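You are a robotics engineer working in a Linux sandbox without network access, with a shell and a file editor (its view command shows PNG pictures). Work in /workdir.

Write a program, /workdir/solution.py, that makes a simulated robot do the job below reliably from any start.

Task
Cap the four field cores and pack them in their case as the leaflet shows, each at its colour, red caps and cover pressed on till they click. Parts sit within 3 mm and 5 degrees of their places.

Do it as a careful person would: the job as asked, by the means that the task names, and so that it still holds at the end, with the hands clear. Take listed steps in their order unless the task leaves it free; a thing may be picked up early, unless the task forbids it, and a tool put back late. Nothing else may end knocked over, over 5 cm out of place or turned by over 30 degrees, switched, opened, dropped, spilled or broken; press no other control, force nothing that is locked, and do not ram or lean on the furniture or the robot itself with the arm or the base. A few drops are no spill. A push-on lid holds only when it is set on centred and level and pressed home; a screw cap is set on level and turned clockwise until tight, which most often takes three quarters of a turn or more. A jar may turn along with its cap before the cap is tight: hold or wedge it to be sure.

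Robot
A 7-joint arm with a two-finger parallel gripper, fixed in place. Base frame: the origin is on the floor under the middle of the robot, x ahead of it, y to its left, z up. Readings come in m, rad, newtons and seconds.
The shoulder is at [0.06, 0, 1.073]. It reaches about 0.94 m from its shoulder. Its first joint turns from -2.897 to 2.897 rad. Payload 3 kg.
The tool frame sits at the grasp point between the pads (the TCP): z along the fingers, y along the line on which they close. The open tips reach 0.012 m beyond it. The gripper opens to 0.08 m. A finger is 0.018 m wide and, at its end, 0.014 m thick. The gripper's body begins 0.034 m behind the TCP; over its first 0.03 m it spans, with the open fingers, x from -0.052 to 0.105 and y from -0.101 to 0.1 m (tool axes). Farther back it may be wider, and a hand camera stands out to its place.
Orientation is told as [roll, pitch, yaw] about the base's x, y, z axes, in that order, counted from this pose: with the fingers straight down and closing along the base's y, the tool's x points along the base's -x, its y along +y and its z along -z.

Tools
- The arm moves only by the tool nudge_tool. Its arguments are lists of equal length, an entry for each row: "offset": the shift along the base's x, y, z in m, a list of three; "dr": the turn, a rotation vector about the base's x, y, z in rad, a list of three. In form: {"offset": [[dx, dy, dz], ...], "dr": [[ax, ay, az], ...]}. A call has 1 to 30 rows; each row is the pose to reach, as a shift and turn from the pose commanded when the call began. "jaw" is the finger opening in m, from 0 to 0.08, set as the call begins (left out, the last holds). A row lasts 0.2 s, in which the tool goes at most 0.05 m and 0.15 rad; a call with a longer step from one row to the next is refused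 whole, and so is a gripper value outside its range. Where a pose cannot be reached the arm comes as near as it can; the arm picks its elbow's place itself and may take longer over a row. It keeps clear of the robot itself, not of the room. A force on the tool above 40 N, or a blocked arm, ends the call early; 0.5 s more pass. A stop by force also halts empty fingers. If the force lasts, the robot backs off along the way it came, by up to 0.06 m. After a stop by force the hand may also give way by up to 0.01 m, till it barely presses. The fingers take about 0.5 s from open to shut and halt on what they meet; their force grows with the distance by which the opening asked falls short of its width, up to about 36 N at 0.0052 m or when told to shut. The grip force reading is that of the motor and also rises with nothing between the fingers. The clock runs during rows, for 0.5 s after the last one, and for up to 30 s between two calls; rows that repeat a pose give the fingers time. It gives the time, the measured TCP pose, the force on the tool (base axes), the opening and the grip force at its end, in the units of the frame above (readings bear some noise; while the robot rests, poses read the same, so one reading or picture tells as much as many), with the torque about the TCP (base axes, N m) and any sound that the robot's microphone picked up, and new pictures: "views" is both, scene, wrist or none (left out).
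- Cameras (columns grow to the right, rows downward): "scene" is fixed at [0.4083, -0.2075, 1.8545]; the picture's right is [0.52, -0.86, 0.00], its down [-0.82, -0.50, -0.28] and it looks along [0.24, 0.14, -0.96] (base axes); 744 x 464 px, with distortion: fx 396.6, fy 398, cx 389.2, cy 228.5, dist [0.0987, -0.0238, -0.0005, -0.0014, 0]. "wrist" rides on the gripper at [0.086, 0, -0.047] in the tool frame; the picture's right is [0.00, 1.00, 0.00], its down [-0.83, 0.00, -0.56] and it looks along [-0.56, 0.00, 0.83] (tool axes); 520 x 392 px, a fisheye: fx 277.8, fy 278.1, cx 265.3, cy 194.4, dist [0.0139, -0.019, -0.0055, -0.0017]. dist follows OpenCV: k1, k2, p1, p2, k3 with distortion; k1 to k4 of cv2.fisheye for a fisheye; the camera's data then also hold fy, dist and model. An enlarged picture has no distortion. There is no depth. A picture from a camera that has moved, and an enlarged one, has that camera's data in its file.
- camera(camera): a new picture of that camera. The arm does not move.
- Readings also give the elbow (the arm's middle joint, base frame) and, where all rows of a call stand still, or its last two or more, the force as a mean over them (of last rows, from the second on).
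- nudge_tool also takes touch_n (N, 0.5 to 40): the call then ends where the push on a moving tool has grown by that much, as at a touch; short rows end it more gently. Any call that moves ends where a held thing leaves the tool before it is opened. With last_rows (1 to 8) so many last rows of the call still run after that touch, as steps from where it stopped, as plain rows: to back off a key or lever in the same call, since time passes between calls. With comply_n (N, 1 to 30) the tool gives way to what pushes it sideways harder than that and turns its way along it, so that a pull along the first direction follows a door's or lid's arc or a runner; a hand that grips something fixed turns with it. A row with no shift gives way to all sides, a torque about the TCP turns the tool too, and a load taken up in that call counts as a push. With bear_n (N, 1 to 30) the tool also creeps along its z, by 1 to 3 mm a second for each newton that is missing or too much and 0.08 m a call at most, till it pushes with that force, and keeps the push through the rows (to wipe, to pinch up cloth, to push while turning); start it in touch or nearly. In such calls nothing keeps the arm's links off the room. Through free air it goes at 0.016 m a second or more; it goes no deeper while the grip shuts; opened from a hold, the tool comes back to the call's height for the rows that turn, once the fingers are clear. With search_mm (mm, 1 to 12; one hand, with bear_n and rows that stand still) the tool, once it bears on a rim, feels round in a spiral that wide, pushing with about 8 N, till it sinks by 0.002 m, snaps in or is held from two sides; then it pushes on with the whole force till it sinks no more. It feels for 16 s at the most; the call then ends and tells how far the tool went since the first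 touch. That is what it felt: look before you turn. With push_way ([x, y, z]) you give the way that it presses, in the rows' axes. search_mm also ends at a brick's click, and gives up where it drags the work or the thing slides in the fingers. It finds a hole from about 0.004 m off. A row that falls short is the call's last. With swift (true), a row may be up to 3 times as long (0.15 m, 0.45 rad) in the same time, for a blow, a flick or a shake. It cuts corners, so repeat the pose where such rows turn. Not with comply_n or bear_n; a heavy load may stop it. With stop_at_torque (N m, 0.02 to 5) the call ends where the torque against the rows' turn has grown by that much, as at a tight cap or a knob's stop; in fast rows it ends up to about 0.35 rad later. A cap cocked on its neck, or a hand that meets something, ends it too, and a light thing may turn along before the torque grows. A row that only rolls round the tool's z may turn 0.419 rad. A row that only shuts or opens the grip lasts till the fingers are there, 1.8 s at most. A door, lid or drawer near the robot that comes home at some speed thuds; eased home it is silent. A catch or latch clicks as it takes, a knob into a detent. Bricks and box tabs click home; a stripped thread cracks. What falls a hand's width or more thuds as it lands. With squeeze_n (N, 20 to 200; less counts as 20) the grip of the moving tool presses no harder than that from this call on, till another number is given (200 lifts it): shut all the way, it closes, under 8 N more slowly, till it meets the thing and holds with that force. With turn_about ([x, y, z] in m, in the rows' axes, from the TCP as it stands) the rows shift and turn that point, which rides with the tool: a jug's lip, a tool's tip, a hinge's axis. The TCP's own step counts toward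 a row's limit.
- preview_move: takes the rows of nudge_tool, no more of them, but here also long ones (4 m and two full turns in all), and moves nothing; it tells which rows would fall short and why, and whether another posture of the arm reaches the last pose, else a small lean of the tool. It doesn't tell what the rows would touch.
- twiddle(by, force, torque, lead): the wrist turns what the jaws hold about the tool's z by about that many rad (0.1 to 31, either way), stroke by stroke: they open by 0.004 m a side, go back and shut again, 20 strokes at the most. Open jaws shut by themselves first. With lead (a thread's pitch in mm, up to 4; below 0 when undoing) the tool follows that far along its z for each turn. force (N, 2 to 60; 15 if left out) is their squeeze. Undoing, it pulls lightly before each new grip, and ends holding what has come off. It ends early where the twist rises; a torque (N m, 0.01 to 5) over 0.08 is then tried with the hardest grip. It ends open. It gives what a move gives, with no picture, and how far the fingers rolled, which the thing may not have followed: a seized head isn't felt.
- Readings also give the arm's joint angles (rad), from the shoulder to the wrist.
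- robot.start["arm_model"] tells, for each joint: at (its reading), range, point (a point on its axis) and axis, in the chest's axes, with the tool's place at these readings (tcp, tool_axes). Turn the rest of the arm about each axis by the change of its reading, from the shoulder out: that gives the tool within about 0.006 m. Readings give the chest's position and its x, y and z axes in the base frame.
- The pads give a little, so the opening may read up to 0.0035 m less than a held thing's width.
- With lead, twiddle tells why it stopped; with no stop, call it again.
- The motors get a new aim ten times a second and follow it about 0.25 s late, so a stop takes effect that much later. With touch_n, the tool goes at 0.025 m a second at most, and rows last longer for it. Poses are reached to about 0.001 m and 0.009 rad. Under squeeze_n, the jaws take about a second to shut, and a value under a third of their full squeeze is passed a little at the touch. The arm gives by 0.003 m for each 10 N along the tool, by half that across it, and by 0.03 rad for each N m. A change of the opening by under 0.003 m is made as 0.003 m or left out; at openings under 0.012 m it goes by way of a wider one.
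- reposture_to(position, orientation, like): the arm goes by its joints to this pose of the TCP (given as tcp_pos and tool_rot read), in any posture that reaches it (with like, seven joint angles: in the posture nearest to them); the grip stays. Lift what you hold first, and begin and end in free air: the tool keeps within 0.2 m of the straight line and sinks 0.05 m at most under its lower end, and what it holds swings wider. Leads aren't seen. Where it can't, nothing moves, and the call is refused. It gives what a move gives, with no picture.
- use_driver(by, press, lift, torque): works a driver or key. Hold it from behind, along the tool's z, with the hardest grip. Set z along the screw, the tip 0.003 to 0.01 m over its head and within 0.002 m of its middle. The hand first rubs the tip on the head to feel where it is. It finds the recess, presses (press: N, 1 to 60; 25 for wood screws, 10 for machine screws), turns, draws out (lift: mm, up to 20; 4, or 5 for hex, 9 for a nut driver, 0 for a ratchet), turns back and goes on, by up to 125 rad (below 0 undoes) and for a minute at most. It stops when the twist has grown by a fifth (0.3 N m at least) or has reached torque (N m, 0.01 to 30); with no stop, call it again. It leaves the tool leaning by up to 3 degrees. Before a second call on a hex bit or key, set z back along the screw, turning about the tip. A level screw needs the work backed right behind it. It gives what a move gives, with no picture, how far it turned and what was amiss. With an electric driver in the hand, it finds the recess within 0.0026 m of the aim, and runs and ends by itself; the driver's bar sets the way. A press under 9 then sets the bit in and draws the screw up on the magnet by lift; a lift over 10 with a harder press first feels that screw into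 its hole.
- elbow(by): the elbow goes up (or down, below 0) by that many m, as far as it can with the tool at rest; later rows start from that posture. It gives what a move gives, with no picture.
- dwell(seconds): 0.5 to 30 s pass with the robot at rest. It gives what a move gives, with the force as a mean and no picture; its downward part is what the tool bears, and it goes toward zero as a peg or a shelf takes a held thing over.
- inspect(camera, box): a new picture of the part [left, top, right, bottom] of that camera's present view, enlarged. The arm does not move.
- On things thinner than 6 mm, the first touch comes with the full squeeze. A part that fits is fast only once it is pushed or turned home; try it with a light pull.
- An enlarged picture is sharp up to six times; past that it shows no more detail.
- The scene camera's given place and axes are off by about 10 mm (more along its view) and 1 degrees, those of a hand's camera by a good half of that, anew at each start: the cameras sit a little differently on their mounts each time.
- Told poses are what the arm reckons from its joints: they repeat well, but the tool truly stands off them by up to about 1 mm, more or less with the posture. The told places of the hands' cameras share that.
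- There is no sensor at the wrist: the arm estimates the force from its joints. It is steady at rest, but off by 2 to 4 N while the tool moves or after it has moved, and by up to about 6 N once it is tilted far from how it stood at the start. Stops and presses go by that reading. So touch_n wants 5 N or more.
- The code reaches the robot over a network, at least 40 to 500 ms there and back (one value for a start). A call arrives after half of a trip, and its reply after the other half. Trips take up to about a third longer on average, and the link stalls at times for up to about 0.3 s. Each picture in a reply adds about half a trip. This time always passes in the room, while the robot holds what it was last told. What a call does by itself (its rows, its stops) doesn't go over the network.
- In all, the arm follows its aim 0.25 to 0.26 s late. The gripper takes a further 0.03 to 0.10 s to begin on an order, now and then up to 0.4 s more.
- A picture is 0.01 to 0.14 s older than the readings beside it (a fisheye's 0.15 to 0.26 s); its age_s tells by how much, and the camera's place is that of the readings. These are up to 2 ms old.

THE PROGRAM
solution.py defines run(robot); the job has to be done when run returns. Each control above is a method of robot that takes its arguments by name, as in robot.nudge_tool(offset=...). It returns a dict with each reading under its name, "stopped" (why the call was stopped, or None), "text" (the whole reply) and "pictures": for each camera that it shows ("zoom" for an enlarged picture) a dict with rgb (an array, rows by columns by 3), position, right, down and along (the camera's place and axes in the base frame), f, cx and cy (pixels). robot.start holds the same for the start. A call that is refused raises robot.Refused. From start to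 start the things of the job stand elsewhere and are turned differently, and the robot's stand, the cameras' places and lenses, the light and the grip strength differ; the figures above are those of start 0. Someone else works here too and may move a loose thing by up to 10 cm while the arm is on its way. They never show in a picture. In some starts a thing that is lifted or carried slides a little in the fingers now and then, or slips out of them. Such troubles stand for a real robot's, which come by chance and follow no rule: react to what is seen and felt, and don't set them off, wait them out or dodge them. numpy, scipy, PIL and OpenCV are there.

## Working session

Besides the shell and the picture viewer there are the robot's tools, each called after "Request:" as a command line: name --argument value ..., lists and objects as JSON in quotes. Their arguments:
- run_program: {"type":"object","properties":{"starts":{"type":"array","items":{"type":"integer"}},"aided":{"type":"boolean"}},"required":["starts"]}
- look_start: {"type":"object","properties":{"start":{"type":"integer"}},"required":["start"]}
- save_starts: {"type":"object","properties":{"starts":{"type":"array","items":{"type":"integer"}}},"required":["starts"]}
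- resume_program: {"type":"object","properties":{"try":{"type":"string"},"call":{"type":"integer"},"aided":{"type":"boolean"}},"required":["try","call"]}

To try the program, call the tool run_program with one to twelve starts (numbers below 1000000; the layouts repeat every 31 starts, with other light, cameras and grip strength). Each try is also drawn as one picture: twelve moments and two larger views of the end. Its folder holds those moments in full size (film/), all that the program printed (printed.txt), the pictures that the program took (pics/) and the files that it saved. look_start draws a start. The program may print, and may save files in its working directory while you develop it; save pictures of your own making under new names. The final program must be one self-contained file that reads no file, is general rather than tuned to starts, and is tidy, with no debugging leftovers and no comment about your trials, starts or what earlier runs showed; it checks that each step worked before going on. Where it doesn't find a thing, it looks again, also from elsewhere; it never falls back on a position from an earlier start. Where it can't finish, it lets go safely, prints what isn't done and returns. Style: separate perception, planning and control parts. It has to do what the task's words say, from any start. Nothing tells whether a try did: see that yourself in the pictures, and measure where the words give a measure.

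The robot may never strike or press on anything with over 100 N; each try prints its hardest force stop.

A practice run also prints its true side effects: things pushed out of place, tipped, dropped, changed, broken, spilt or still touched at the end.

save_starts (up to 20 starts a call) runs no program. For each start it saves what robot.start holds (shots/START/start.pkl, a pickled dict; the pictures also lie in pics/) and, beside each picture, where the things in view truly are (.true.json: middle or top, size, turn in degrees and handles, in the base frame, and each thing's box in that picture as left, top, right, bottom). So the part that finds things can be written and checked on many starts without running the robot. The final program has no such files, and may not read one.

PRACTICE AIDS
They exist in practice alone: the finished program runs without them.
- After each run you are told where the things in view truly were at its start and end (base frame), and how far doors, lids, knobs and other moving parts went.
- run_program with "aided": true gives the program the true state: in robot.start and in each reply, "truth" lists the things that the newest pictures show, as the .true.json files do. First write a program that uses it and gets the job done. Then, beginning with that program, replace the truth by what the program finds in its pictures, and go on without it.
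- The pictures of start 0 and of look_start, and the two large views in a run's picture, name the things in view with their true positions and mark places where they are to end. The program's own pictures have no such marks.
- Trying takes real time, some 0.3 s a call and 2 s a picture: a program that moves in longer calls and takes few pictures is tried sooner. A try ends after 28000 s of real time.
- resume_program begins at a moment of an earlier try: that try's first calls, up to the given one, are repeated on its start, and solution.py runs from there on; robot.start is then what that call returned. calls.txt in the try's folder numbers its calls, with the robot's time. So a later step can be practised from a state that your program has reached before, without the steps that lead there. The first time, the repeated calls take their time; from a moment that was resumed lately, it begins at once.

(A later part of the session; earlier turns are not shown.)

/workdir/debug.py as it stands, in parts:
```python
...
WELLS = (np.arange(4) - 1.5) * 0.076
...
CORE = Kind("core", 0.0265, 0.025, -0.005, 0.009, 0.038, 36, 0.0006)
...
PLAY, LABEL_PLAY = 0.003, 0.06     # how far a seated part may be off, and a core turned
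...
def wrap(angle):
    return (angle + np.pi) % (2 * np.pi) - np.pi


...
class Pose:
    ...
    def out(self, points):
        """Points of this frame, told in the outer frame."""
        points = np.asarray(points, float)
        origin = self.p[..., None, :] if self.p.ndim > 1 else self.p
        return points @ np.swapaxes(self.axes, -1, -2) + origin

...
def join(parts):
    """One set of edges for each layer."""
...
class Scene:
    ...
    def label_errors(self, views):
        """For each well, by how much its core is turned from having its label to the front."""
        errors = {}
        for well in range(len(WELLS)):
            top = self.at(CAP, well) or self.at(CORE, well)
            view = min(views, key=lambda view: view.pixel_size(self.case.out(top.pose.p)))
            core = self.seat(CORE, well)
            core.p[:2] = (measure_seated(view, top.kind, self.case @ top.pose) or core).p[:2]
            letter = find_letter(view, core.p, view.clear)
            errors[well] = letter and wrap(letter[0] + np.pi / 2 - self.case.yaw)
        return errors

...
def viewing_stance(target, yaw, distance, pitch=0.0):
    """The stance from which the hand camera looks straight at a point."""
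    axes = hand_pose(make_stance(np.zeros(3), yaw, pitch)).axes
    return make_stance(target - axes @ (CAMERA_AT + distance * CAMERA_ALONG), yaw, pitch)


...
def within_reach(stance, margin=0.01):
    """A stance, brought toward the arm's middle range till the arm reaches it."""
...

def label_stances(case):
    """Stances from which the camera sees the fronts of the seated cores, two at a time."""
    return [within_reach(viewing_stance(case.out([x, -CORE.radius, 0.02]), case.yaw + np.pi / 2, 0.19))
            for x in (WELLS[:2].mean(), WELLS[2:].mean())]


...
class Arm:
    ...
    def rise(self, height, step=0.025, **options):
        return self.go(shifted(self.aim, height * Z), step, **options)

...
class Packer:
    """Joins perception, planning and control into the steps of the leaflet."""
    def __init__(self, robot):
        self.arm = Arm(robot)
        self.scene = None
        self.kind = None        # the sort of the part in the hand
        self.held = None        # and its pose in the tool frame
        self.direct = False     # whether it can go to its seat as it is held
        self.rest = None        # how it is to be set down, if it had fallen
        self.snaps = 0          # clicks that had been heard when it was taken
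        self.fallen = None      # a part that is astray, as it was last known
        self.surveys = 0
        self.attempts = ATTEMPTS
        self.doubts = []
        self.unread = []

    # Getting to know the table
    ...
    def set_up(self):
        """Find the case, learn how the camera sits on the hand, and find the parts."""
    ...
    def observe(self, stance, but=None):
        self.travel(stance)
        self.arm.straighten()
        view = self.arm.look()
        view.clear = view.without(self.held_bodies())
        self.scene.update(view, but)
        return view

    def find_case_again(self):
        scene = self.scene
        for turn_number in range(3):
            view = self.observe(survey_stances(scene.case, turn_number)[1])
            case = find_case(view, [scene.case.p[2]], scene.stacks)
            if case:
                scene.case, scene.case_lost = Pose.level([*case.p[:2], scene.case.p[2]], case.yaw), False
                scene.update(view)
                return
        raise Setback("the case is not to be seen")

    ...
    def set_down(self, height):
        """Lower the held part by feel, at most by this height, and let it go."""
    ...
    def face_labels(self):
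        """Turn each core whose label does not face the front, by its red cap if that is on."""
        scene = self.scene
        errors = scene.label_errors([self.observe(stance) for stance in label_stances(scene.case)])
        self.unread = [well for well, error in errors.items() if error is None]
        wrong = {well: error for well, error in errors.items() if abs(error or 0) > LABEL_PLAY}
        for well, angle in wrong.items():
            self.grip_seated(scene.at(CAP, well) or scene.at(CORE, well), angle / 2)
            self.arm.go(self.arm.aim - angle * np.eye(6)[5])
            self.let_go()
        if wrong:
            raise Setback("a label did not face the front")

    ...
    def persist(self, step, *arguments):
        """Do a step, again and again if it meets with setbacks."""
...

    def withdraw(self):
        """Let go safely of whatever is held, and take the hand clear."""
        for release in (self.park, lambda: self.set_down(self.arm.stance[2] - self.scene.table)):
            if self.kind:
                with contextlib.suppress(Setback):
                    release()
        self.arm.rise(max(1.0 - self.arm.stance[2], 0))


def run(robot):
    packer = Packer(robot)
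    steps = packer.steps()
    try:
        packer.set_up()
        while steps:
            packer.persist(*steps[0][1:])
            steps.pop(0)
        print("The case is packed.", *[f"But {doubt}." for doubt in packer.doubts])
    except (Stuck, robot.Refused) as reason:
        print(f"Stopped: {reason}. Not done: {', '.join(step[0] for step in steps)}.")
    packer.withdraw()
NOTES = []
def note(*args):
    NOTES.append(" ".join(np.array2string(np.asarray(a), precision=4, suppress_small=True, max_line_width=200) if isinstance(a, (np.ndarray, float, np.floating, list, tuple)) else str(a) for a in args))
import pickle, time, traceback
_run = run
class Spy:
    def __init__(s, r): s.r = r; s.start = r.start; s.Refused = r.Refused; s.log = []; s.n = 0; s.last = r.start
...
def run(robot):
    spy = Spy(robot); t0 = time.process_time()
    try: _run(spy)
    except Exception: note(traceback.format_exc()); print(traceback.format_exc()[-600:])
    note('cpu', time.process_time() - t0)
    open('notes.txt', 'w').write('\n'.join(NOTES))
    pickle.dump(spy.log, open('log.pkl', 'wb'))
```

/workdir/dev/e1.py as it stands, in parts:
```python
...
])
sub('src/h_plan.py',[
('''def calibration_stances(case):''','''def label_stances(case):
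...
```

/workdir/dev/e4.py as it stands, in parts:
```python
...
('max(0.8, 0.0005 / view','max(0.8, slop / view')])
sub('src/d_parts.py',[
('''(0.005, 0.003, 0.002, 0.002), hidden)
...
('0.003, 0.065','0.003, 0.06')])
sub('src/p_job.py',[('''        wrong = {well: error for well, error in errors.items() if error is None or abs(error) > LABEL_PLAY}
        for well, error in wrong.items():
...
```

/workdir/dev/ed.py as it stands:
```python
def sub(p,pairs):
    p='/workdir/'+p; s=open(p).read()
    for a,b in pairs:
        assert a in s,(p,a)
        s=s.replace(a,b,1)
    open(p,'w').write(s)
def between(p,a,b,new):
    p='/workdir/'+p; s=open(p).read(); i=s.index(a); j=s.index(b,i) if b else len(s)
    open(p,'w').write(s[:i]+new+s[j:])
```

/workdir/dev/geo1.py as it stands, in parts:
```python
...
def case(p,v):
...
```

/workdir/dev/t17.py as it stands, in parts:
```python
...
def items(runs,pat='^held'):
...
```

Request:
resume_program --try "017_start40" --call 299 --aided true

```text
start 40: the program ran to its end; ended at 1247 s after 131 calls; force stops 0; side effects: none; picture: runs/032_start40/film.png
truly, at the start (base frame, m): foot cap middle [0.339, 0.481, 0.748], turned -45.0 degrees; field core middle [0.198, 0.509, 0.765], turned 43.0 degrees; foot cap middle [0.247, 0.575, 0.748], turned -50.0 degrees; field core middle [0.581, 0.076, 0.765], turned -107.0 degrees; foot cap middle [0.377, 0.559, 0.748], turned -51.0 degrees; field core middle [0.691, -0.046, 0.765], turned -157.0 degrees; foot cap middle [0.435, 0.644, 0.748], turned 123.0 degrees; field core middle [0.302, 0.37, 0.765], turned -36.0 degrees; top cap middle [0.655, 0.165, 0.746], turned 28.0 degrees; top cap middle [0.876, 0.053, 0.746], turned 16.0 degrees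; top cap middle [0.759, 0.284, 0.746], turned 74.0 degrees; top cap middle [0.742, 0.067, 0.746], turned 32.0 degrees; case cover middle [0.6, 0.458, 0.786], turned -47.0 degrees; core case middle [0.508, 0.339, 0.752], turned -45.0 degrees
truly, at the end (base frame, m): foot cap middle [0.593, 0.262, 0.764], turned -23.0 degrees; field core middle [0.431, 0.424, 0.784], turned -45.0 degrees; foot cap middle [0.54, 0.317, 0.764], turned -13.0 degrees; field core middle [0.486, 0.369, 0.784], turned -47.0 degrees; foot cap middle [0.486, 0.37, 0.764], turned -45.0 degrees; field core middle [0.539, 0.316, 0.784], turned -44.0 degrees; foot cap middle [0.431, 0.424, 0.764], turned -87.0 degrees; field core middle [0.593, 0.262, 0.784], turned -45.0 degrees; top cap middle [0.593, 0.262, 0.806], turned 66.0 degrees; top cap middle [0.486, 0.369, 0.806], turned 150.0 degrees; top cap middle [0.431, 0.424, 0.806], turned 82.0 degrees; top cap middle [0.539, 0.316, 0.806], turned 25.0 degrees; case cover middle [0.625, 0.463, 0.782], turned -46.0 degrees
Trying again: a cover slipped out of the fingers.
   cover [ -5  39 154] -> ([-4, 164, 19], 143) 
Trying again: a cover lies so that it cannot be taken.
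   cover  -> ([-4, 164, 19], 143) 
Trying again: the fingers missed a cover.
   cover  -> ([-4, 164, 19], 143) 
Trying again: the fingers missed a cover.
   cover  -> ([-3, 164, 19], 143) 
Trying again: the fingers missed a cover.
   cover  -> ([-3, 164, 19], 143) 
Trying again: there is no room to pick up a cover.
Stopped: a cover is astray. Not done: cover.
```

Request:
resume_program --try "017_start42" --call 292 --aided true

```text
start 42: the program ran to its end; ended at 1685 s after 284 calls; force stops 0; side effects: none; picture: runs/033_start42/film.png
truly, at the start (base frame, m): foot cap middle [0.407, 0.499, 0.748], turned -43.0 degrees; field core middle [0.222, 0.455, 0.765], turned 84.0 degrees; foot cap middle [0.293, 0.611, 0.748], turned -71.0 degrees; field core middle [0.605, 0.112, 0.765], turned -39.0 degrees; foot cap middle [0.526, 0.609, 0.748], turned 110.0 degrees; field core middle [0.687, 0.022, 0.765], turned -51.0 degrees; foot cap middle [0.451, 0.68, 0.748], turned -35.0 degrees; field core middle [0.411, 0.318, 0.765], turned -26.0 degrees; top cap middle [0.719, 0.149, 0.746], turned 171.0 degrees; top cap middle [0.837, 0.041, 0.746], turned -163.0 degrees; top cap middle [0.83, 0.211, 0.746], turned 55.0 degrees; top cap middle [0.925, 0.144, 0.746], turned -46.0 degrees; case cover middle [0.668, 0.441, 0.786], turned -45.0 degrees; core case middle [0.579, 0.339, 0.752], turned -45.0 degrees
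truly, at the end (base frame, m): foot cap middle [0.664, 0.263, 0.764], turned -73.0 degrees; field core middle [0.504, 0.424, 0.784], turned -45.0 degrees; foot cap middle [0.611, 0.316, 0.764], turned -70.0 degrees; field core middle [0.557, 0.37, 0.784], turned -44.0 degrees; foot cap middle [0.557, 0.369, 0.764], turned -70.0 degrees; field core middle [0.611, 0.316, 0.784], turned -46.0 degrees; foot cap middle [0.503, 0.423, 0.764], turned -35.0 degrees; field core middle [0.664, 0.263, 0.784], turned -46.0 degrees; top cap middle [0.664, 0.263, 0.806], turned -144.0 degrees; top cap middle [0.611, 0.316, 0.806], turned -163.0 degrees; top cap middle [0.557, 0.37, 0.806], turned 47.0 degrees; top cap middle [0.504, 0.424, 0.806], turned -99.0 degrees; case cover middle [0.714, 0.485, 0.782], turned -50.0 degrees
Trying again: a cover slipped out of the fingers.
   cover [ -5  67 154] -> ([-9, 192, 18], 143) 
Trying again: there is no room to pick up a cover.
   cover  -> ([-9, 192, 18], 143) 
Trying again: there is no room to pick up a cover.
   cover  -> ([-9, 192, 18], 143) 
Trying again: no fitting cover is to be seen.
   cover  -> ([-9, 192, 18], 143) 
Trying again: there is no room to pick up a cover.
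   cover  -> ([-9, 192, 18], 143) 
Trying again: no fitting cover is to be seen.
Stopped: a cover is astray. Not done: cover.
```

Request:
resume_program --try "017_start44" --call 289 --aided true

```text
start 44: the program ran to its end; ended at 638 s after 47 calls; force stops 0; side effects: none; picture: runs/034_start44/film.png
truly, at the start (base frame, m): foot cap middle [0.281, 0.528, 0.748], turned -56.0 degrees; field core middle [0.149, 0.519, 0.765], turned 67.0 degrees; foot cap middle [0.189, 0.615, 0.748], turned -22.0 degrees; field core middle [0.507, 0.177, 0.765], turned -176.0 degrees; foot cap middle [0.429, 0.648, 0.748], turned -45.0 degrees; field core middle [0.584, 0.088, 0.765], turned -104.0 degrees; foot cap middle [0.365, 0.73, 0.748], turned -81.0 degrees; field core middle [0.288, 0.392, 0.765], turned 163.0 degrees; top cap middle [0.641, 0.177, 0.746], turned 45.0 degrees; top cap middle [0.74, 0.031, 0.746], turned 70.0 degrees; top cap middle [0.717, 0.254, 0.746], turned 162.0 degrees; top cap middle [0.873, 0.258, 0.746], turned -177.0 degrees; case cover middle [0.597, 0.466, 0.786], turned -48.0 degrees; core case middle [0.473, 0.374, 0.752], turned -45.0 degrees
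truly, at the end (base frame, m): foot cap middle [0.558, 0.299, 0.764], turned -138.0 degrees; field core middle [0.398, 0.46, 0.784], turned -44.0 degrees; foot cap middle [0.504, 0.353, 0.764], turned 0.0 degrees; field core middle [0.451, 0.407, 0.784], turned -45.0 degrees; foot cap middle [0.451, 0.406, 0.764], turned 104.0 degrees; field core middle [0.504, 0.353, 0.784], turned -44.0 degrees; foot cap middle [0.397, 0.46, 0.764], turned -81.0 degrees; top cap middle [0.558, 0.299, 0.806], turned -158.0 degrees; top cap middle [0.504, 0.353, 0.806], turned 70.0 degrees; top cap middle [0.451, 0.407, 0.806], turned 163.0 degrees; top cap middle [0.398, 0.46, 0.806], turned 123.0 degrees; case cover middle [0.477, 0.378, 0.803], turned -45.0 degrees; core case middle [0.473, 0.374, 0.752], turned -45.0 degrees; leaflet middle [0.708, 0.645, 0.873], turned -41.0 degrees
Trying again: a cover slipped out of the fingers.
   cover [  2  10 154] -> ([0, 14, 43], 5) held
The case is packed.
```

```bash
cd /workdir/dev; python3 - <<'EOF'
from ed import *
sub('src/d_parts.py',[('''        """For each well, by how much its core is turned from having its label to the front."""''','''        """For each well whose label can be read, by how much it is turned from the front."""'''),
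('''            errors[well] = letter and wrap(letter[0] + np.pi / 2 - self.case.yaw)
''','''            if letter:
                errors[well] = wrap(letter[0] + np.pi / 2 - self.case.yaw)
''')])
sub('src/h_plan.py',[('''def label_stances(case):''','''def label_stances(case, askew):'''),
('''    return [within_reach(viewing_stance(case.out([x, -CORE.radius, 0.02]), case.yaw + np.pi / 2, 0.19))
''','''    yaw = case.yaw + np.pi / 2 + askew
    return [within_reach(viewing_stance(case.out([x, -CORE.radius, 0.02]), yaw, 0.19))
''')])
between('src/p_job.py','        scene = self.scene\n        errors = scene.label_errors','        for well, angle in wrong','''        scene, errors = self.scene, {}
        for askew in (0, 0.5, -0.5):
            if len(errors) < len(WELLS):
                if scene.case_lost:
                    self.find_case_again()
                views = [self.observe(stance) for stance in label_stances(scene.case, askew)]
                errors = {**scene.label_errors(views), **errors}
        self.unread = [well for well in range(len(WELLS)) if well not in errors]
        wrong = {well: error for well, error in errors.items() if abs(error) > LABEL_PLAY}
''')
sub('src/p_job.py',[('''        self.doubts = []
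        self.unread = []
''','''        self.doubts = []        # what could not be made sure of
        self.unread = []        # the wells whose labels did not show at the last check
''')])
between('src/p_job.py','    def withdraw(self):',None,'''    def withdraw(self):
        """Let go safely of whatever is held, and take the hand clear."""
        for release in (self.park, lambda: self.set_down(self.arm.stance[2] - self.scene.table)):
            if self.kind:
                with contextlib.suppress(Setback, self.arm.robot.Refused):
                    release()
        self.arm.rise(max(1.0 - self.arm.stance[2], 0))

    def report(self):
        unread = [f"the label of core {well + 1} does not show" for well in self.unread]
        return " ".join(["The case is packed.", *[f"But {doubt}." for doubt in self.doubts + unread]])


def run(robot):
    packer = Packer(robot)
    steps = packer.steps()
    try:
        packer.set_up()
        while steps:
            packer.persist(*steps[0][1:])
            steps.pop(0)
        print(packer.report())
    except Exception as reason:     # whatever it is, the hand has to let go safely
        note(__import__("traceback").format_exc()) #D
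        print(f"Stopped: {reason}. Not done: {', '.join(step[0] for step in steps)}.")
    packer.withdraw()
''')
EOF
cd ..; sed -i "s/note('cpu', time.process_time() - t0)/note('cpu', time.process_time() - t0, 'MB', __import__('resource').getrusage(0).ru_maxrss >> 10)/" dev/tail.py; ./build.sh; cp debug.py solution.py; python3 -c "import solution"
```

```text
(no output)
```

Request:
run_program --starts '[74,75,76,77,78,79,80,81,82,83,84,85]' --aided true

```text
start 74: the program ran to its end; ended at 592 s after 365 calls; force stops 0; side effects: none; picture: runs/035_start74/film.png
truly, at the start (base frame, m): foot cap middle [0.276, 0.605, 0.748], turned -44.0 degrees; field core middle [0.215, 0.535, 0.765], turned 12.0 degrees; foot cap middle [0.204, 0.663, 0.748], turned -55.0 degrees; field core middle [0.538, 0.192, 0.765], turned 52.0 degrees; foot cap middle [0.364, 0.676, 0.748], turned -32.0 degrees; field core middle [0.611, 0.101, 0.765], turned -174.0 degrees; foot cap middle [0.297, 0.77, 0.748], turned -38.0 degrees; field core middle [0.263, 0.394, 0.765], turned -94.0 degrees; top cap middle [0.632, 0.274, 0.746], turned 51.0 degrees; top cap middle [0.674, 0.183, 0.746], turned -53.0 degrees; top cap middle [0.699, 0.393, 0.746], turned 139.0 degrees; top cap middle [0.815, 0.342, 0.746], turned 155.0 degrees; case cover middle [0.563, 0.567, 0.786], turned -49.0 degrees; core case middle [0.473, 0.445, 0.752], turned -45.0 degrees
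truly, at the end (base frame, m): field core middle [0.397, 0.53, 0.784], turned -45.0 degrees; foot cap middle [0.504, 0.423, 0.764], turned -55.0 degrees; field core middle [0.45, 0.478, 0.784], turned -44.0 degrees; foot cap middle [0.45, 0.477, 0.764], turned -24.0 degrees; field core middle [0.505, 0.423, 0.784], turned -45.0 degrees; foot cap middle [0.397, 0.53, 0.764], turned 8.0 degrees; top cap middle [0.559, 0.369, 0.806], turned -166.0 degrees; top cap middle [0.505, 0.423, 0.806], turned -61.0 degrees; top cap middle [0.45, 0.478, 0.806], turned 154.0 degrees; top cap middle [0.397, 0.53, 0.806], turned 103.0 degrees; case cover middle [0.477, 0.449, 0.803], turned -45.0 degrees; core case middle [0.473, 0.445, 0.752], turned -45.0 degrees; leaflet middle [0.673, 0.728, 0.873], turned -50.0 degrees
The case is packed.

start 75: the program ran to its end; ended at 672 s after 337 calls; force stops 0; side effects: none; picture: runs/035_start75/film.png
truly, at the start (base frame, m): foot cap middle [0.281, 0.528, 0.748], turned -56.0 degrees; field core middle [0.149, 0.519, 0.765], turned 67.0 degrees; foot cap middle [0.189, 0.615, 0.748], turned -22.0 degrees; field core middle [0.507, 0.177, 0.765], turned -176.0 degrees; foot cap middle [0.429, 0.648, 0.748], turned -45.0 degrees; field core middle [0.584, 0.087, 0.765], turned -104.0 degrees; foot cap middle [0.365, 0.73, 0.748], turned -81.0 degrees; field core middle [0.288, 0.392, 0.765], turned 163.0 degrees; top cap middle [0.641, 0.177, 0.746], turned 45.0 degrees; top cap middle [0.74, 0.031, 0.746], turned 70.0 degrees; top cap middle [0.717, 0.254, 0.746], turned 162.0 degrees; top cap middle [0.873, 0.258, 0.746], turned -177.0 degrees; case cover middle [0.597, 0.466, 0.786], turned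 -48.0 degrees; core case middle [0.473, 0.374, 0.752], turned -45.0 degrees; leaflet middle [0.708, 0.644, 0.873], turned -41.0 degrees
truly, at the end (base frame, m): foot cap middle [0.559, 0.298, 0.764], turned -138.0 degrees; field core middle [0.397, 0.459, 0.784], turned -44.0 degrees; foot cap middle [0.505, 0.352, 0.764], turned 0.0 degrees; field core middle [0.45, 0.405, 0.784], turned -44.0 degrees; foot cap middle [0.45, 0.405, 0.764], turned 100.0 degrees; foot cap middle [0.397, 0.459, 0.764], turned -81.0 degrees; top cap middle [0.559, 0.299, 0.806], turned 113.0 degrees; top cap middle [0.505, 0.353, 0.806], turned 78.0 degrees; top cap middle [0.45, 0.405, 0.806], turned 164.0 degrees; top cap middle [0.397, 0.459, 0.806], turned 123.0 degrees; case cover middle [0.478, 0.378, 0.803], turned -45.0 degrees; core case middle [0.473, 0.374, 0.752], turned -45.0 degrees; leaflet middle [0.708, 0.644, 0.873], turned -41.0 degrees
The case is packed.

start 76: the program ran to its end; ended at 528 s after 329 calls; force stops 0; side effects: none; picture: runs/035_start76/film.png
truly, at the start (base frame, m): foot cap middle [0.297, 0.535, 0.748], turned -49.0 degrees; field core middle [0.192, 0.49, 0.765], turned -113.0 degrees; foot cap middle [0.176, 0.599, 0.748], turned 153.0 degrees; field core middle [0.488, 0.197, 0.765], turned -38.0 degrees; foot cap middle [0.363, 0.605, 0.748], turned -72.0 degrees; field core middle [0.734, 0.065, 0.765], turned 136.0 degrees; foot cap middle [0.238, 0.732, 0.748], turned 74.0 degrees; field core middle [0.27, 0.403, 0.765], turned 7.0 degrees; top cap middle [0.634, 0.197, 0.746], turned 44.0 degrees; top cap middle [0.691, 0.136, 0.746], turned 51.0 degrees; top cap middle [0.724, 0.308, 0.746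], turned 157.0 degrees; top cap middle [0.777, 0.227, 0.746], turned 67.0 degrees; case cover middle [0.568, 0.473, 0.786], turned -41.0 degrees; core case middle [0.473, 0.374, 0.752], turned -45.0 degrees
truly, at the end (base frame, m): field core middle [0.396, 0.459, 0.784], turned -46.0 degrees; foot cap middle [0.504, 0.352, 0.764], turned 146.0 degrees; field core middle [0.451, 0.405, 0.784], turned -45.0 degrees; foot cap middle [0.451, 0.405, 0.764], turned 55.0 degrees; field core middle [0.504, 0.353, 0.784], turned -46.0 degrees; foot cap middle [0.396, 0.459, 0.764], turned 81.0 degrees; top cap middle [0.559, 0.298, 0.806], turned 89.0 degrees; top cap middle [0.504, 0.353, 0.806], turned 52.0 degrees; top cap middle [0.451, 0.405, 0.806], turned 156.0 degrees; top cap middle [0.396, 0.459, 0.806], turned 59.0 degrees; case cover middle [0.477, 0.378, 0.803], turned -45.0 degrees; core case middle [0.473, 0.374, 0.752], turned -45.0 degrees; leaflet middle [0.756, 0.608, 0.873], turned -58.0 degrees
The case is packed.

start 77: the program ran to its end; ended at 634 s after 352 calls; force stops 0; side effects: none; picture: runs/035_start77/film.png
truly, at the start (base frame, m): foot cap middle [0.185, 0.576, 0.748], turned -47.0 degrees; field core middle [0.079, 0.617, 0.765], turned 43.0 degrees; foot cap middle [0.159, 0.692, 0.748], turned -43.0 degrees; field core middle [0.44, 0.245, 0.765], turned -50.0 degrees; foot cap middle [0.278, 0.666, 0.748], turned 37.0 degrees; field core middle [0.492, 0.166, 0.765], turned -100.0 degrees; foot cap middle [0.266, 0.774, 0.748], turned 133.0 degrees; field core middle [0.208, 0.461, 0.765], turned -24.0 degrees; top cap middle [0.564, 0.216, 0.746], turned -50.0 degrees; top cap middle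 [0.793, 0.232, 0.746], turned 5.0 degrees; top cap middle [0.682, 0.389, 0.746], turned 57.0 degrees; top cap middle [0.665, 0.287, 0.746], turned 54.0 degrees; case cover middle [0.521, 0.532, 0.786], turned -46.0 degrees; core case middle [0.402, 0.445, 0.752], turned -45.0 degrees
truly, at the end (base frame, m): foot cap middle [0.488, 0.369, 0.764], turned -70.0 degrees; field core middle [0.325, 0.53, 0.784], turned -44.0 degrees; foot cap middle [0.434, 0.423, 0.764], turned -81.0 degrees; field core middle [0.38, 0.476, 0.784], turned -45.0 degrees; foot cap middle [0.38, 0.476, 0.764], turned 44.0 degrees; foot cap middle [0.325, 0.53, 0.764], turned 148.0 degrees; top cap middle [0.487, 0.369, 0.806], turned 40.0 degrees; top cap middle [0.325, 0.53, 0.806], turned 6.0 degrees; top cap middle [0.38, 0.476, 0.806], turned 64.0 degrees; top cap middle [0.435, 0.423, 0.806], turned 55.0 degrees; case cover middle [0.407, 0.449, 0.803], turned -45.0 degrees; core case middle [0.403, 0.445, 0.752], turned -45.0 degrees; leaflet middle [0.662, 0.662, 0.873], turned -48.0 degrees
The case is packed.

start 78: the program ran to its end; ended at 671 s after 391 calls; force stops 0; side effects: none; picture: runs/035_start78/film.png
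truly, at the start (base frame, m): foot cap middle [0.348, 0.615, 0.748], turned -48.0 degrees; field core middle [0.144, 0.562, 0.765], turned -46.0 degrees; foot cap middle [0.22, 0.623, 0.748], turned 120.0 degrees; field core middle [0.484, 0.228, 0.765], turned 172.0 degrees; foot cap middle [0.417, 0.674, 0.748], turned 127.0 degrees; field core middle [0.674, 0.032, 0.765], turned 118.0 degrees; foot cap middle [0.369, 0.78, 0.748], turned 59.0 degrees; field core middle [0.364, 0.389, 0.765], turned -102.0 degrees; top cap middle [0.655, 0.244, 0.746], turned -69.0 degrees; top cap middle [0.782, 0.12, 0.746], turned 103.0 degrees; top cap middle [0.804, 0.36, 0.746], turned 84.0 degrees; top cap middle [0.722, 0.187, 0.746], turned -53.0 degrees; case cover middle [0.622, 0.518, 0.786], turned -47.0 degrees; core case middle [0.508, 0.409, 0.752], turned -45.0 degrees
truly, at the end (base frame, m): foot cap middle [0.541, 0.387, 0.764], turned -86.0 degrees; field core middle [0.433, 0.496, 0.784], turned -45.0 degrees; foot cap middle [0.594, 0.333, 0.764], turned 38.0 degrees; field core middle [0.486, 0.441, 0.784], turned -45.0 degrees; foot cap middle [0.486, 0.441, 0.764], turned 157.0 degrees; foot cap middle [0.433, 0.495, 0.764], turned 126.0 degrees; field core middle [0.594, 0.334, 0.784], turned -45.0 degrees; top cap middle [0.594, 0.334, 0.806], turned -47.0 degrees; top cap middle [0.486, 0.441, 0.806], turned 110.0 degrees; top cap middle [0.433, 0.496, 0.806], turned 56.0 degrees; top cap middle [0.541, 0.387, 0.806], turned -53.0 degrees; case cover middle [0.513, 0.414, 0.803], turned -45.0 degrees; core case middle [0.509, 0.41, 0.752], turned -45.0 degrees; leaflet middle [0.75, 0.647, 0.873], turned -44.0 degrees
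Trying again: a core has moved.
The case is packed.

start 79: the program ran to its end; ended at 542 s after 338 calls; force stops 0; side effects: none; picture: runs/035_start79/film.png
truly, at the start (base frame, m): foot cap middle [0.202, 0.532, 0.748], turned 71.0 degrees; field core middle [0.157, 0.444, 0.765], turned 82.0 degrees; foot cap middle [0.074, 0.618, 0.748], turned -23.0 degrees; field core middle [0.561, 0.127, 0.765], turned -44.0 degrees; foot cap middle [0.358, 0.644, 0.748], turned 145.0 degrees; field core middle [0.641, 0.032, 0.765], turned -146.0 degrees; foot cap middle [0.281, 0.588, 0.748], turned -98.0 degrees; field core middle [0.272, 0.38, 0.765], turned -120.0 degrees; top cap middle [0.576, 0.216, 0.746], turned -41.0 degrees; top cap middle [0.821, 0.143, 0.746], turned -56.0 degrees; top cap middle [0.732, 0.315, 0.746], turned 1.0 degrees; top cap middle [0.697, 0.173, 0.746], turned -24.0 degrees; case cover middle [0.536, 0.494, 0.786], turned -45.0 degrees; core case middle [0.438, 0.409, 0.752], turned -45.0 degrees
truly, at the end (base frame, m): foot cap middle [0.469, 0.387, 0.764], turned 76.0 degrees; field core middle [0.362, 0.495, 0.784], turned -44.0 degrees; foot cap middle [0.523, 0.333, 0.764], turned -91.0 degrees; field core middle [0.416, 0.441, 0.784], turned -45.0 degrees; foot cap middle [0.362, 0.495, 0.764], turned -72.0 degrees; field core middle [0.47, 0.387, 0.784], turned -44.0 degrees; foot cap middle [0.416, 0.441, 0.764], turned -113.0 degrees; field core middle [0.523, 0.333, 0.784], turned -44.0 degrees; top cap middle [0.523, 0.333, 0.806], turned 12.0 degrees; top cap middle [0.362, 0.495, 0.806], turned -56.0 degrees; top cap middle [0.416, 0.441, 0.806], turned 1.0 degrees; top cap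 middle [0.47, 0.387, 0.806], turned -24.0 degrees; case cover middle [0.442, 0.414, 0.803], turned -45.0 degrees; core case middle [0.438, 0.41, 0.752], turned -45.0 degrees; leaflet middle [0.684, 0.63, 0.873], turned -55.0 degrees
Trying again: a foot cap has moved.
The case is packed.

start 80: the program ran to its end; ended at 760 s after 355 calls; force stops 0; side effects: none; picture: runs/035_start80/film.png
truly, at the start (base frame, m): foot cap middle [0.131, 0.498, 0.748], turned 53.0 degrees; field core middle [0.001, 0.637, 0.765], turned -19.0 degrees; foot cap middle [0.154, 0.624, 0.748], turned 22.0 degrees; field core middle [0.454, 0.199, 0.765], turned 136.0 degrees; foot cap middle [0.336, 0.681, 0.748], turned 47.0 degrees; field core middle [0.481, 0.113, 0.765], turned 29.0 degrees; foot cap middle [0.311, 0.786, 0.748], turned 35.0 degrees; field core middle [0.201, 0.422, 0.765], turned 139.0 degrees; top cap middle [0.551, 0.208, 0.746], turned -141.0 degrees; top cap middle [0.585, 0.098, 0.746], turned 134.0 degrees; top cap middle [0.602, 0.308, 0.746], turned -46.0 degrees; top cap middle [0.693, 0.247, 0.746], turned -168.0 degrees; case cover middle [0.486, 0.514, 0.786], turned -46.0 degrees; core case middle [0.367, 0.409, 0.752], turned -45.0 degrees
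truly, at the end (base frame, m): field core middle [0.292, 0.494, 0.784], turned -45.0 degrees; foot cap middle [0.398, 0.386, 0.764], turned 23.0 degrees; field core middle [0.345, 0.44, 0.784], turned -44.0 degrees; foot cap middle [0.345, 0.441, 0.764], turned -156.0 degrees; field core middle [0.397, 0.385, 0.784], turned -44.0 degrees; foot cap middle [0.291, 0.494, 0.764], turned 95.0 degrees; top cap middle [0.452, 0.333, 0.806], turned -51.0 degrees; top cap middle [0.397, 0.385, 0.806], turned 123.0 degrees; top cap middle [0.345, 0.44, 0.806], turned 7.0 degrees; top cap middle [0.292, 0.494, 0.806], turned -161.0 degrees; case cover middle [0.371, 0.414, 0.803], turned -45.0 degrees; core case middle [0.367, 0.409, 0.752], turned -45.0 degrees; leaflet middle [0.675, 0.611, 0.873], turned -52.0 degrees
The case is packed.

start 81: the program ran to its end; ended at 622 s after 357 calls; force stops 0; side effects: none; picture: runs/035_start81/film.png
truly, at the start (base frame, m): foot cap middle [0.51, 0.271, 0.748], turned -50.0 degrees; field core middle [0.405, 0.284, 0.765], turned -124.0 degrees; foot cap middle [0.516, 0.393, 0.748], turned 75.0 degrees; field core middle [0.435, -0.146, 0.765], turned -55.0 degrees; foot cap middle [0.61, 0.292, 0.748], turned -160.0 degrees; field core middle [0.446, -0.241, 0.765], turned -149.0 degrees; foot cap middle [0.719, 0.414, 0.748], turned 153.0 degrees; field core middle [0.436, 0.17, 0.765], turned -107.0 degrees; top cap middle [0.547, -0.189, 0.746], turned -4.0 degrees; top cap middle [0.481, -0.337, 0.746], turned 8.0 degrees; top cap middle [0.682, -0.225, 0.746], turned -5.0 degrees; top cap middle [0.666, -0.377, 0.746], turned 142.0 degrees; case cover middle [0.689, 0.049, 0.786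], turned -90.0 degrees; core case middle [0.549, 0.03, 0.752], turned -90.0 degrees
truly, at the end (base frame, m): foot cap middle [0.555, -0.084, 0.764], turned -140.0 degrees; field core middle [0.556, 0.143, 0.784], turned -91.0 degrees; foot cap middle [0.554, -0.008, 0.764], turned 75.0 degrees; field core middle [0.555, 0.069, 0.784], turned -91.0 degrees; foot cap middle [0.555, 0.068, 0.764], turned -152.0 degrees; foot cap middle [0.556, 0.143, 0.764], turned 160.0 degrees; top cap middle [0.555, -0.084, 0.806], turned 19.0 degrees; top cap middle [0.555, -0.009, 0.806], turned -53.0 degrees; top cap middle [0.555, 0.069, 0.806], turned -5.0 degrees; top cap middle [0.556, 0.143, 0.806], turned 143.0 degrees; case cover middle [0.555, 0.03, 0.803], turned -90.0 degrees; core case middle [0.549, 0.03, 0.752], turned -90.0 degrees; leaflet middle [0.869, 0.038, 0.873], turned -84.0 degrees
Trying again: a core slipped out of the fingers.
Trying again: a red cap slipped out of the fingers.
The case is packed.

start 82: the program ran to its end; ended at 580 s after 347 calls; force stops 0; side effects: none; picture: runs/035_start82/film.png
truly, at the start (base frame, m): foot cap middle [0.327, 0.545, 0.748], turned 48.0 degrees; field core middle [0.206, 0.502, 0.765], turned 78.0 degrees; foot cap middle [0.186, 0.602, 0.748], turned -51.0 degrees; field core middle [0.573, 0.094, 0.765], turned -88.0 degrees; foot cap middle [0.441, 0.652, 0.748], turned 32.0 degrees; field core middle [0.731, -0.01, 0.765], turned 122.0 degrees; foot cap middle [0.286, 0.637, 0.748], turned -56.0 degrees; field core middle [0.348, 0.307, 0.765], turned 83.0 degrees; top cap middle [0.62, 0.166, 0.746], turned 45.0 degrees; top cap middle [0.725, 0.12, 0.746],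 turned 73.0 degrees; top cap middle [0.687, 0.247, 0.746], turned -55.0 degrees; top cap middle [0.75, 0.315, 0.746], turned 41.0 degrees; case cover middle [0.565, 0.471, 0.786], turned -45.0 degrees; core case middle [0.473, 0.374, 0.752], turned -45.0 degrees
truly, at the end (base frame, m): foot cap middle [0.558, 0.298, 0.764], turned 33.0 degrees; field core middle [0.397, 0.461, 0.784], turned -45.0 degrees; foot cap middle [0.505, 0.352, 0.764], turned -59.0 degrees; field core middle [0.451, 0.407, 0.784], turned -45.0 degrees; foot cap middle [0.397, 0.46, 0.764], turned -170.0 degrees; field core middle [0.505, 0.352, 0.784], turned -46.0 degrees; foot cap middle [0.451, 0.406, 0.764], turned -49.0 degrees; field core middle [0.559, 0.298, 0.784], turned -45.0 degrees; top cap middle [0.505, 0.352, 0.806], turned 45.0 degrees; top cap middle [0.451, 0.406, 0.806], turned 74.0 degrees; top cap middle [0.559, 0.298, 0.806], turned -25.0 degrees; top cap middle [0.397, 0.461, 0.806], turned 40.0 degrees; case cover middle [0.478, 0.379, 0.803], turned -45.0 degrees; core case middle [0.473, 0.374, 0.752], turned -45.0 degrees; leaflet middle [0.781, 0.578, 0.873], turned -42.0 degrees
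Trying again: a red cap is not where it was.
The case is packed.

start 83: the program ran to its end; ended at 564 s after 333 calls; force stops 0; side effects: none; picture: runs/035_start83/film.png
truly, at the start (base frame, m): foot cap middle [0.251, 0.498, 0.748], turned -35.0 degrees; field core middle [0.059, 0.501, 0.765], turned 12.0 degrees; foot cap middle [0.146, 0.571, 0.748], turned 27.0 degrees; field core middle [0.499, 0.105, 0.765], turned -174.0 degrees; foot cap middle [0.354, 0.602, 0.748], turned -25.0 degrees; field core middle [0.627, -0.027, 0.765], turned 132.0 degrees; foot cap middle [0.292, 0.698, 0.748], turned -28.0 degrees; field core middle [0.179, 0.442, 0.765], turned -133.0 degrees; top cap middle [0.577, 0.148, 0.746], turned 50.0 degrees; top cap middle [0.654, 0.097, 0.746], turned 19.0 degrees; top cap middle [0.715, 0.279, 0.746], turned 18.0 degrees; top cap middle [0.821, 0.222, 0.746], turned 179.0 degrees; case cover middle [0.542, 0.45, 0.786], turned -42.0 degrees; core case middle [0.438, 0.339, 0.752], turned -45.0 degrees; leaflet middle [0.692, 0.589, 0.873], turned -50.0 degrees
truly, at the end (base frame, m): field core middle [0.362, 0.423, 0.784], turned -46.0 degrees; foot cap middle [0.469, 0.315, 0.764], turned 87.0 degrees; field core middle [0.415, 0.371, 0.784], turned -45.0 degrees; foot cap middle [0.415, 0.37, 0.764], turned 118.0 degrees; field core middle [0.469, 0.315, 0.784], turned -47.0 degrees; foot cap middle [0.362, 0.423, 0.764], turned -29.0 degrees; top cap middle [0.523, 0.263, 0.806], turned 87.0 degrees; top cap middle [0.469, 0.315, 0.806], turned 27.0 degrees; top cap middle [0.415, 0.371, 0.806], turned 26.0 degrees; top cap middle [0.362, 0.423, 0.806], turned 170.0 degrees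; case cover middle [0.442, 0.343, 0.803], turned -45.0 degrees; core case middle [0.438, 0.339, 0.752], turned -45.0 degrees; leaflet middle [0.692, 0.589, 0.873], turned -50.0 degrees
The case is packed.

start 84: the program ran to its end; ended at 663 s after 380 calls; force stops 0; side effects: none; picture: runs/035_start84/film.png
truly, at the start (base frame, m): foot cap middle [0.367, 0.443, 0.748], turned -62.0 degrees; field core middle [0.255, 0.487, 0.765], turned -17.0 degrees; foot cap middle [0.326, 0.546, 0.748], turned -27.0 degrees; field core middle [0.488, 0.181, 0.765], turned -115.0 degrees; foot cap middle [0.43, 0.594, 0.748], turned 130.0 degrees; field core middle [0.65, 0.023, 0.765], turned 107.0 degrees; foot cap middle [0.397, 0.72, 0.748], turned -172.0 degrees; field core middle [0.315, 0.36, 0.765], turned -43.0 degrees; top cap middle [0.734, 0.086, 0.746], turned -99.0 degrees; top cap middle [0.799, -0.08, 0.746], turned 124.0 degrees; top cap middle [0.799, 0.175, 0.746], turned 103.0 degrees; top cap middle [0.88, 0.053, 0.746], turned 47.0 degrees; case cover middle [0.641, 0.418, 0.786], turned -47.0 degrees
truly, at the end (base frame, m): foot cap middle [0.629, 0.227, 0.764], turned -32.0 degrees; field core middle [0.467, 0.389, 0.784], turned -45.0 degrees; foot cap middle [0.576, 0.281, 0.764], turned 77.0 degrees; field core middle [0.522, 0.335, 0.784], turned -45.0 degrees; foot cap middle [0.522, 0.335, 0.764], turned 160.0 degrees; field core middle [0.576, 0.281, 0.784], turned -45.0 degrees; foot cap middle [0.467, 0.388, 0.764], turned -172.0 degrees; field core middle [0.629, 0.227, 0.784], turned -46.0 degrees; top cap middle [0.629, 0.227, 0.806], turned -10.0 degrees; top cap middle [0.576, 0.281, 0.806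], turned 124.0 degrees; top cap middle [0.522, 0.335, 0.806], turned 103.0 degrees; top cap middle [0.467, 0.389, 0.806], turned 10.0 degrees; case cover middle [0.548, 0.308, 0.803], turned -45.0 degrees; core case middle [0.544, 0.304, 0.752], turned -45.0 degrees; leaflet middle [0.846, 0.502, 0.873], turned -38.0 degrees
Trying again: a foot cap has moved.
Trying again: a foot cap is not where it was.
Trying again: a core slipped out of the fingers.
The case is packed.

start 85: the program ran to its end; ended at 607 s after 371 calls; force stops 0; side effects: none; picture: runs/035_start85/film.png
truly, at the start (base frame, m): foot cap middle [0.378, 0.591, 0.748], turned -49.0 degrees; field core middle [0.274, 0.637, 0.765], turned -51.0 degrees; foot cap middle [0.204, 0.732, 0.748], turned -176.0 degrees; field core middle [0.578, 0.255, 0.765], turned -51.0 degrees; foot cap middle [0.435, 0.664, 0.748], turned -55.0 degrees; field core middle [0.65, 0.175, 0.765], turned -78.0 degrees; foot cap middle [0.345, 0.716, 0.748], turned -130.0 degrees; field core middle [0.3, 0.552, 0.765], turned -63.0 degrees; top cap middle [0.687, 0.268, 0.746], turned 67.0 degrees; top cap middle [0.771, 0.204, 0.746], turned 12.0 degrees; top cap middle [0.8, 0.324, 0.746], turned 36.0 degrees; top cap middle [0.92, 0.184, 0.746], turned -159.0 degrees; case cover middle [0.636, 0.547, 0.786], turned -48.0 degrees; core case middle [0.544, 0.445, 0.752], turned -45.0 degrees
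truly, at the end (base frame, m): foot cap middle [0.63, 0.37, 0.764], turned -79.0 degrees; field core middle [0.469, 0.531, 0.784], turned -45.0 degrees; foot cap middle [0.576, 0.423, 0.764], turned 162.0 degrees; field core middle [0.523, 0.477, 0.784], turned -46.0 degrees; foot cap middle [0.522, 0.477, 0.764], turned -40.0 degrees; field core middle [0.576, 0.423, 0.784], turned -46.0 degrees; foot cap middle [0.469, 0.531, 0.764], turned -92.0 degrees; top cap middle [0.63, 0.37, 0.806], turned 105.0 degrees; top cap middle [0.576, 0.423, 0.806], turned 6.0 degrees; top cap middle [0.523, 0.477, 0.806], turned 13.0 degrees; top cap middle [0.469, 0.531, 0.806], turned 149.0 degrees; case cover middle [0.549, 0.45, 0.803], turned -45.0 degrees; core case middle [0.544, 0.445, 0.752], turned -45.0 degrees; leaflet middle [0.82, 0.691, 0.873], turned -47.0 degrees
Trying again: a core has moved.
The case is packed.
```

```bash
cd /workdir/runs; for r in 035_*; do echo $r $(tail -1 $r/notes.txt) search:$(grep -c "^search" $r/notes.txt) touch:$(grep -c "^touch" $r/notes.txt) press:$(grep -c "^press" $r/notes.txt) took:$(grep -c "^took" $r/notes.txt) repost:$(grep -c "reposture" $r/notes.txt) short:$(grep -E "^#" $r/notes.txt | grep -c -E " rows? [0-9]+(, [0-9]+)* *$") park:$(grep -c "best park" $r/notes.txt) minroute:$(grep "^route" $r/notes.txt | awk '{print $2}' | sort -g | head -1) mingrasp:$(grep "^grasp" $r/notes.txt | awk '{print $(NF-1)}' | sort -g | head -1); done; cd ../dev; cat t34.py | head -20; python3 t34.py 035_start{74..85} 2>&1 | tail -14
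```

```text
035_start74 cpu 54.515 MB 244 search:0 touch:13 press:5 took:16 repost:2 short:0 park:3 minroute:0.0196 mingrasp:0.008
035_start75 cpu 35.4799 MB 244 search:0 touch:13 press:5 took:14 repost:3 short:0 park:1 minroute:0.0184 mingrasp:0.008
035_start76 cpu 37.2236 MB 245 search:0 touch:13 press:5 took:13 repost:0 short:0 park:0 minroute:0.0182 mingrasp:0.008
035_start77 cpu 50.1155 MB 244 search:0 touch:13 press:5 took:15 repost:2 short:0 park:2 minroute:0.0196 mingrasp:0.008
035_start78 cpu 50.3385 MB 245 search:0 touch:14 press:6 took:15 repost:2 short:0 park:2 minroute:0.0181 mingrasp:0.008
035_start79 cpu 38.0408 MB 246 search:0 touch:13 press:6 took:13 repost:3 short:0 park:0 minroute:0.0197 mingrasp:0.008
035_start80 cpu 40.675 MB 245 search:0 touch:13 press:5 took:14 repost:3 short:0 park:1 minroute:0.019 mingrasp:0.0068
035_start81 cpu 74.6031 MB 272 search:0 touch:13 press:5 took:15 repost:2 short:0 park:0 minroute:0.0195 mingrasp:0.008
035_start82 cpu 42.3849 MB 244 search:0 touch:13 press:6 took:14 repost:2 short:0 park:1 minroute:0.0183 mingrasp:0.008
035_start83 cpu 34.5253 MB 245 search:0 touch:13 press:5 took:13 repost:5 short:0 park:0 minroute:0.0197 mingrasp:0.008
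035_start84 cpu 71.7429 MB 273 search:0 touch:13 press:6 took:15 repost:3 short:0 park:1 minroute:0.0195 mingrasp:0.008
035_start85 cpu 51.6397 MB 245 search:0 touch:13 press:5 took:15 repost:1 short:0 park:2 minroute:0.0182 mingrasp:0.008
from t17 import *
for name in sys.argv[1:]:
    log=pickle.load(open(f'/workdir/runs/{name}/log.pkl','rb'))
    cur=None; L=[]
    for l in open(f'/workdir/runs/{name}/notes.txt'):
        m=re.match(r'#\d+ (camera|inspect) pic (\d+)',l)
        if m: cur=int(m[2])
        if l.startswith('letter'): L.append((cur,float(l.split()[1])))
    for k in range(0,len(L),4):
        i=L[k][0]; T=log[i]['truth']+log[i-1]['truth']; case=true_case(T)
        tr=[np.degrees(wrap(np.radians(near(T,'field core',case.out([x,0,0.02]))['yaw'])-case.yaw)) for x in WELLS]
        print(name,i,'meas',np.round(np.degrees([x[1] for x in L[k:k+4]]),1),'true',np.round(tr,1))
035_start82 9 meas [ 96.  187.8  21.3  -8.1] true [128. 128. 128. -43.]
035_start82 9 meas [111.7 123.6 -11.7  -7.7] true [128. 128. 128. -43.]
035_start82 9 meas [184.1  -8.1  -8.5 148.6] true [128. 128. 128. -43.]
035_start82 9 meas [28.5 29.5 37.5 32.5] true [128. 128. 128. -43.]
Traceback (most recent call last):
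  File "/workdir/dev/t34.py", line 10, in <module>
    i=L[k][0]; T=log[i]['truth']+log[i-1]['truth']; case=true_case(T)
                                                         ~~~~~~~~~^^^
  File "/workdir/dev/t17.py", line 17, in true_case
    t=near(T,'core case',0); return Pose.level(np.array([*t['centre'][:2],0.764]),np.radians(t['yaw'])).moved(np.array([0,.006,0,0,0,0]))
  File "/workdir/dev/t17.py", line 15, in near
    def near(T,what,p): return sorted([t for t in T if t['name']==what],key=lambda t:np.linalg.norm(np.array(t['centre'])-p))[0]
                               ~~~~~~~~~~~~~~~~~~~~~~~~~~~~~~~~~~~~~~~~~~~~~~~~~~~~~~~~~~~~~~~~~~~~~~~~~~~~~~~~~~~~~~~~~~~~~~^^^
IndexError: list index out of range
```

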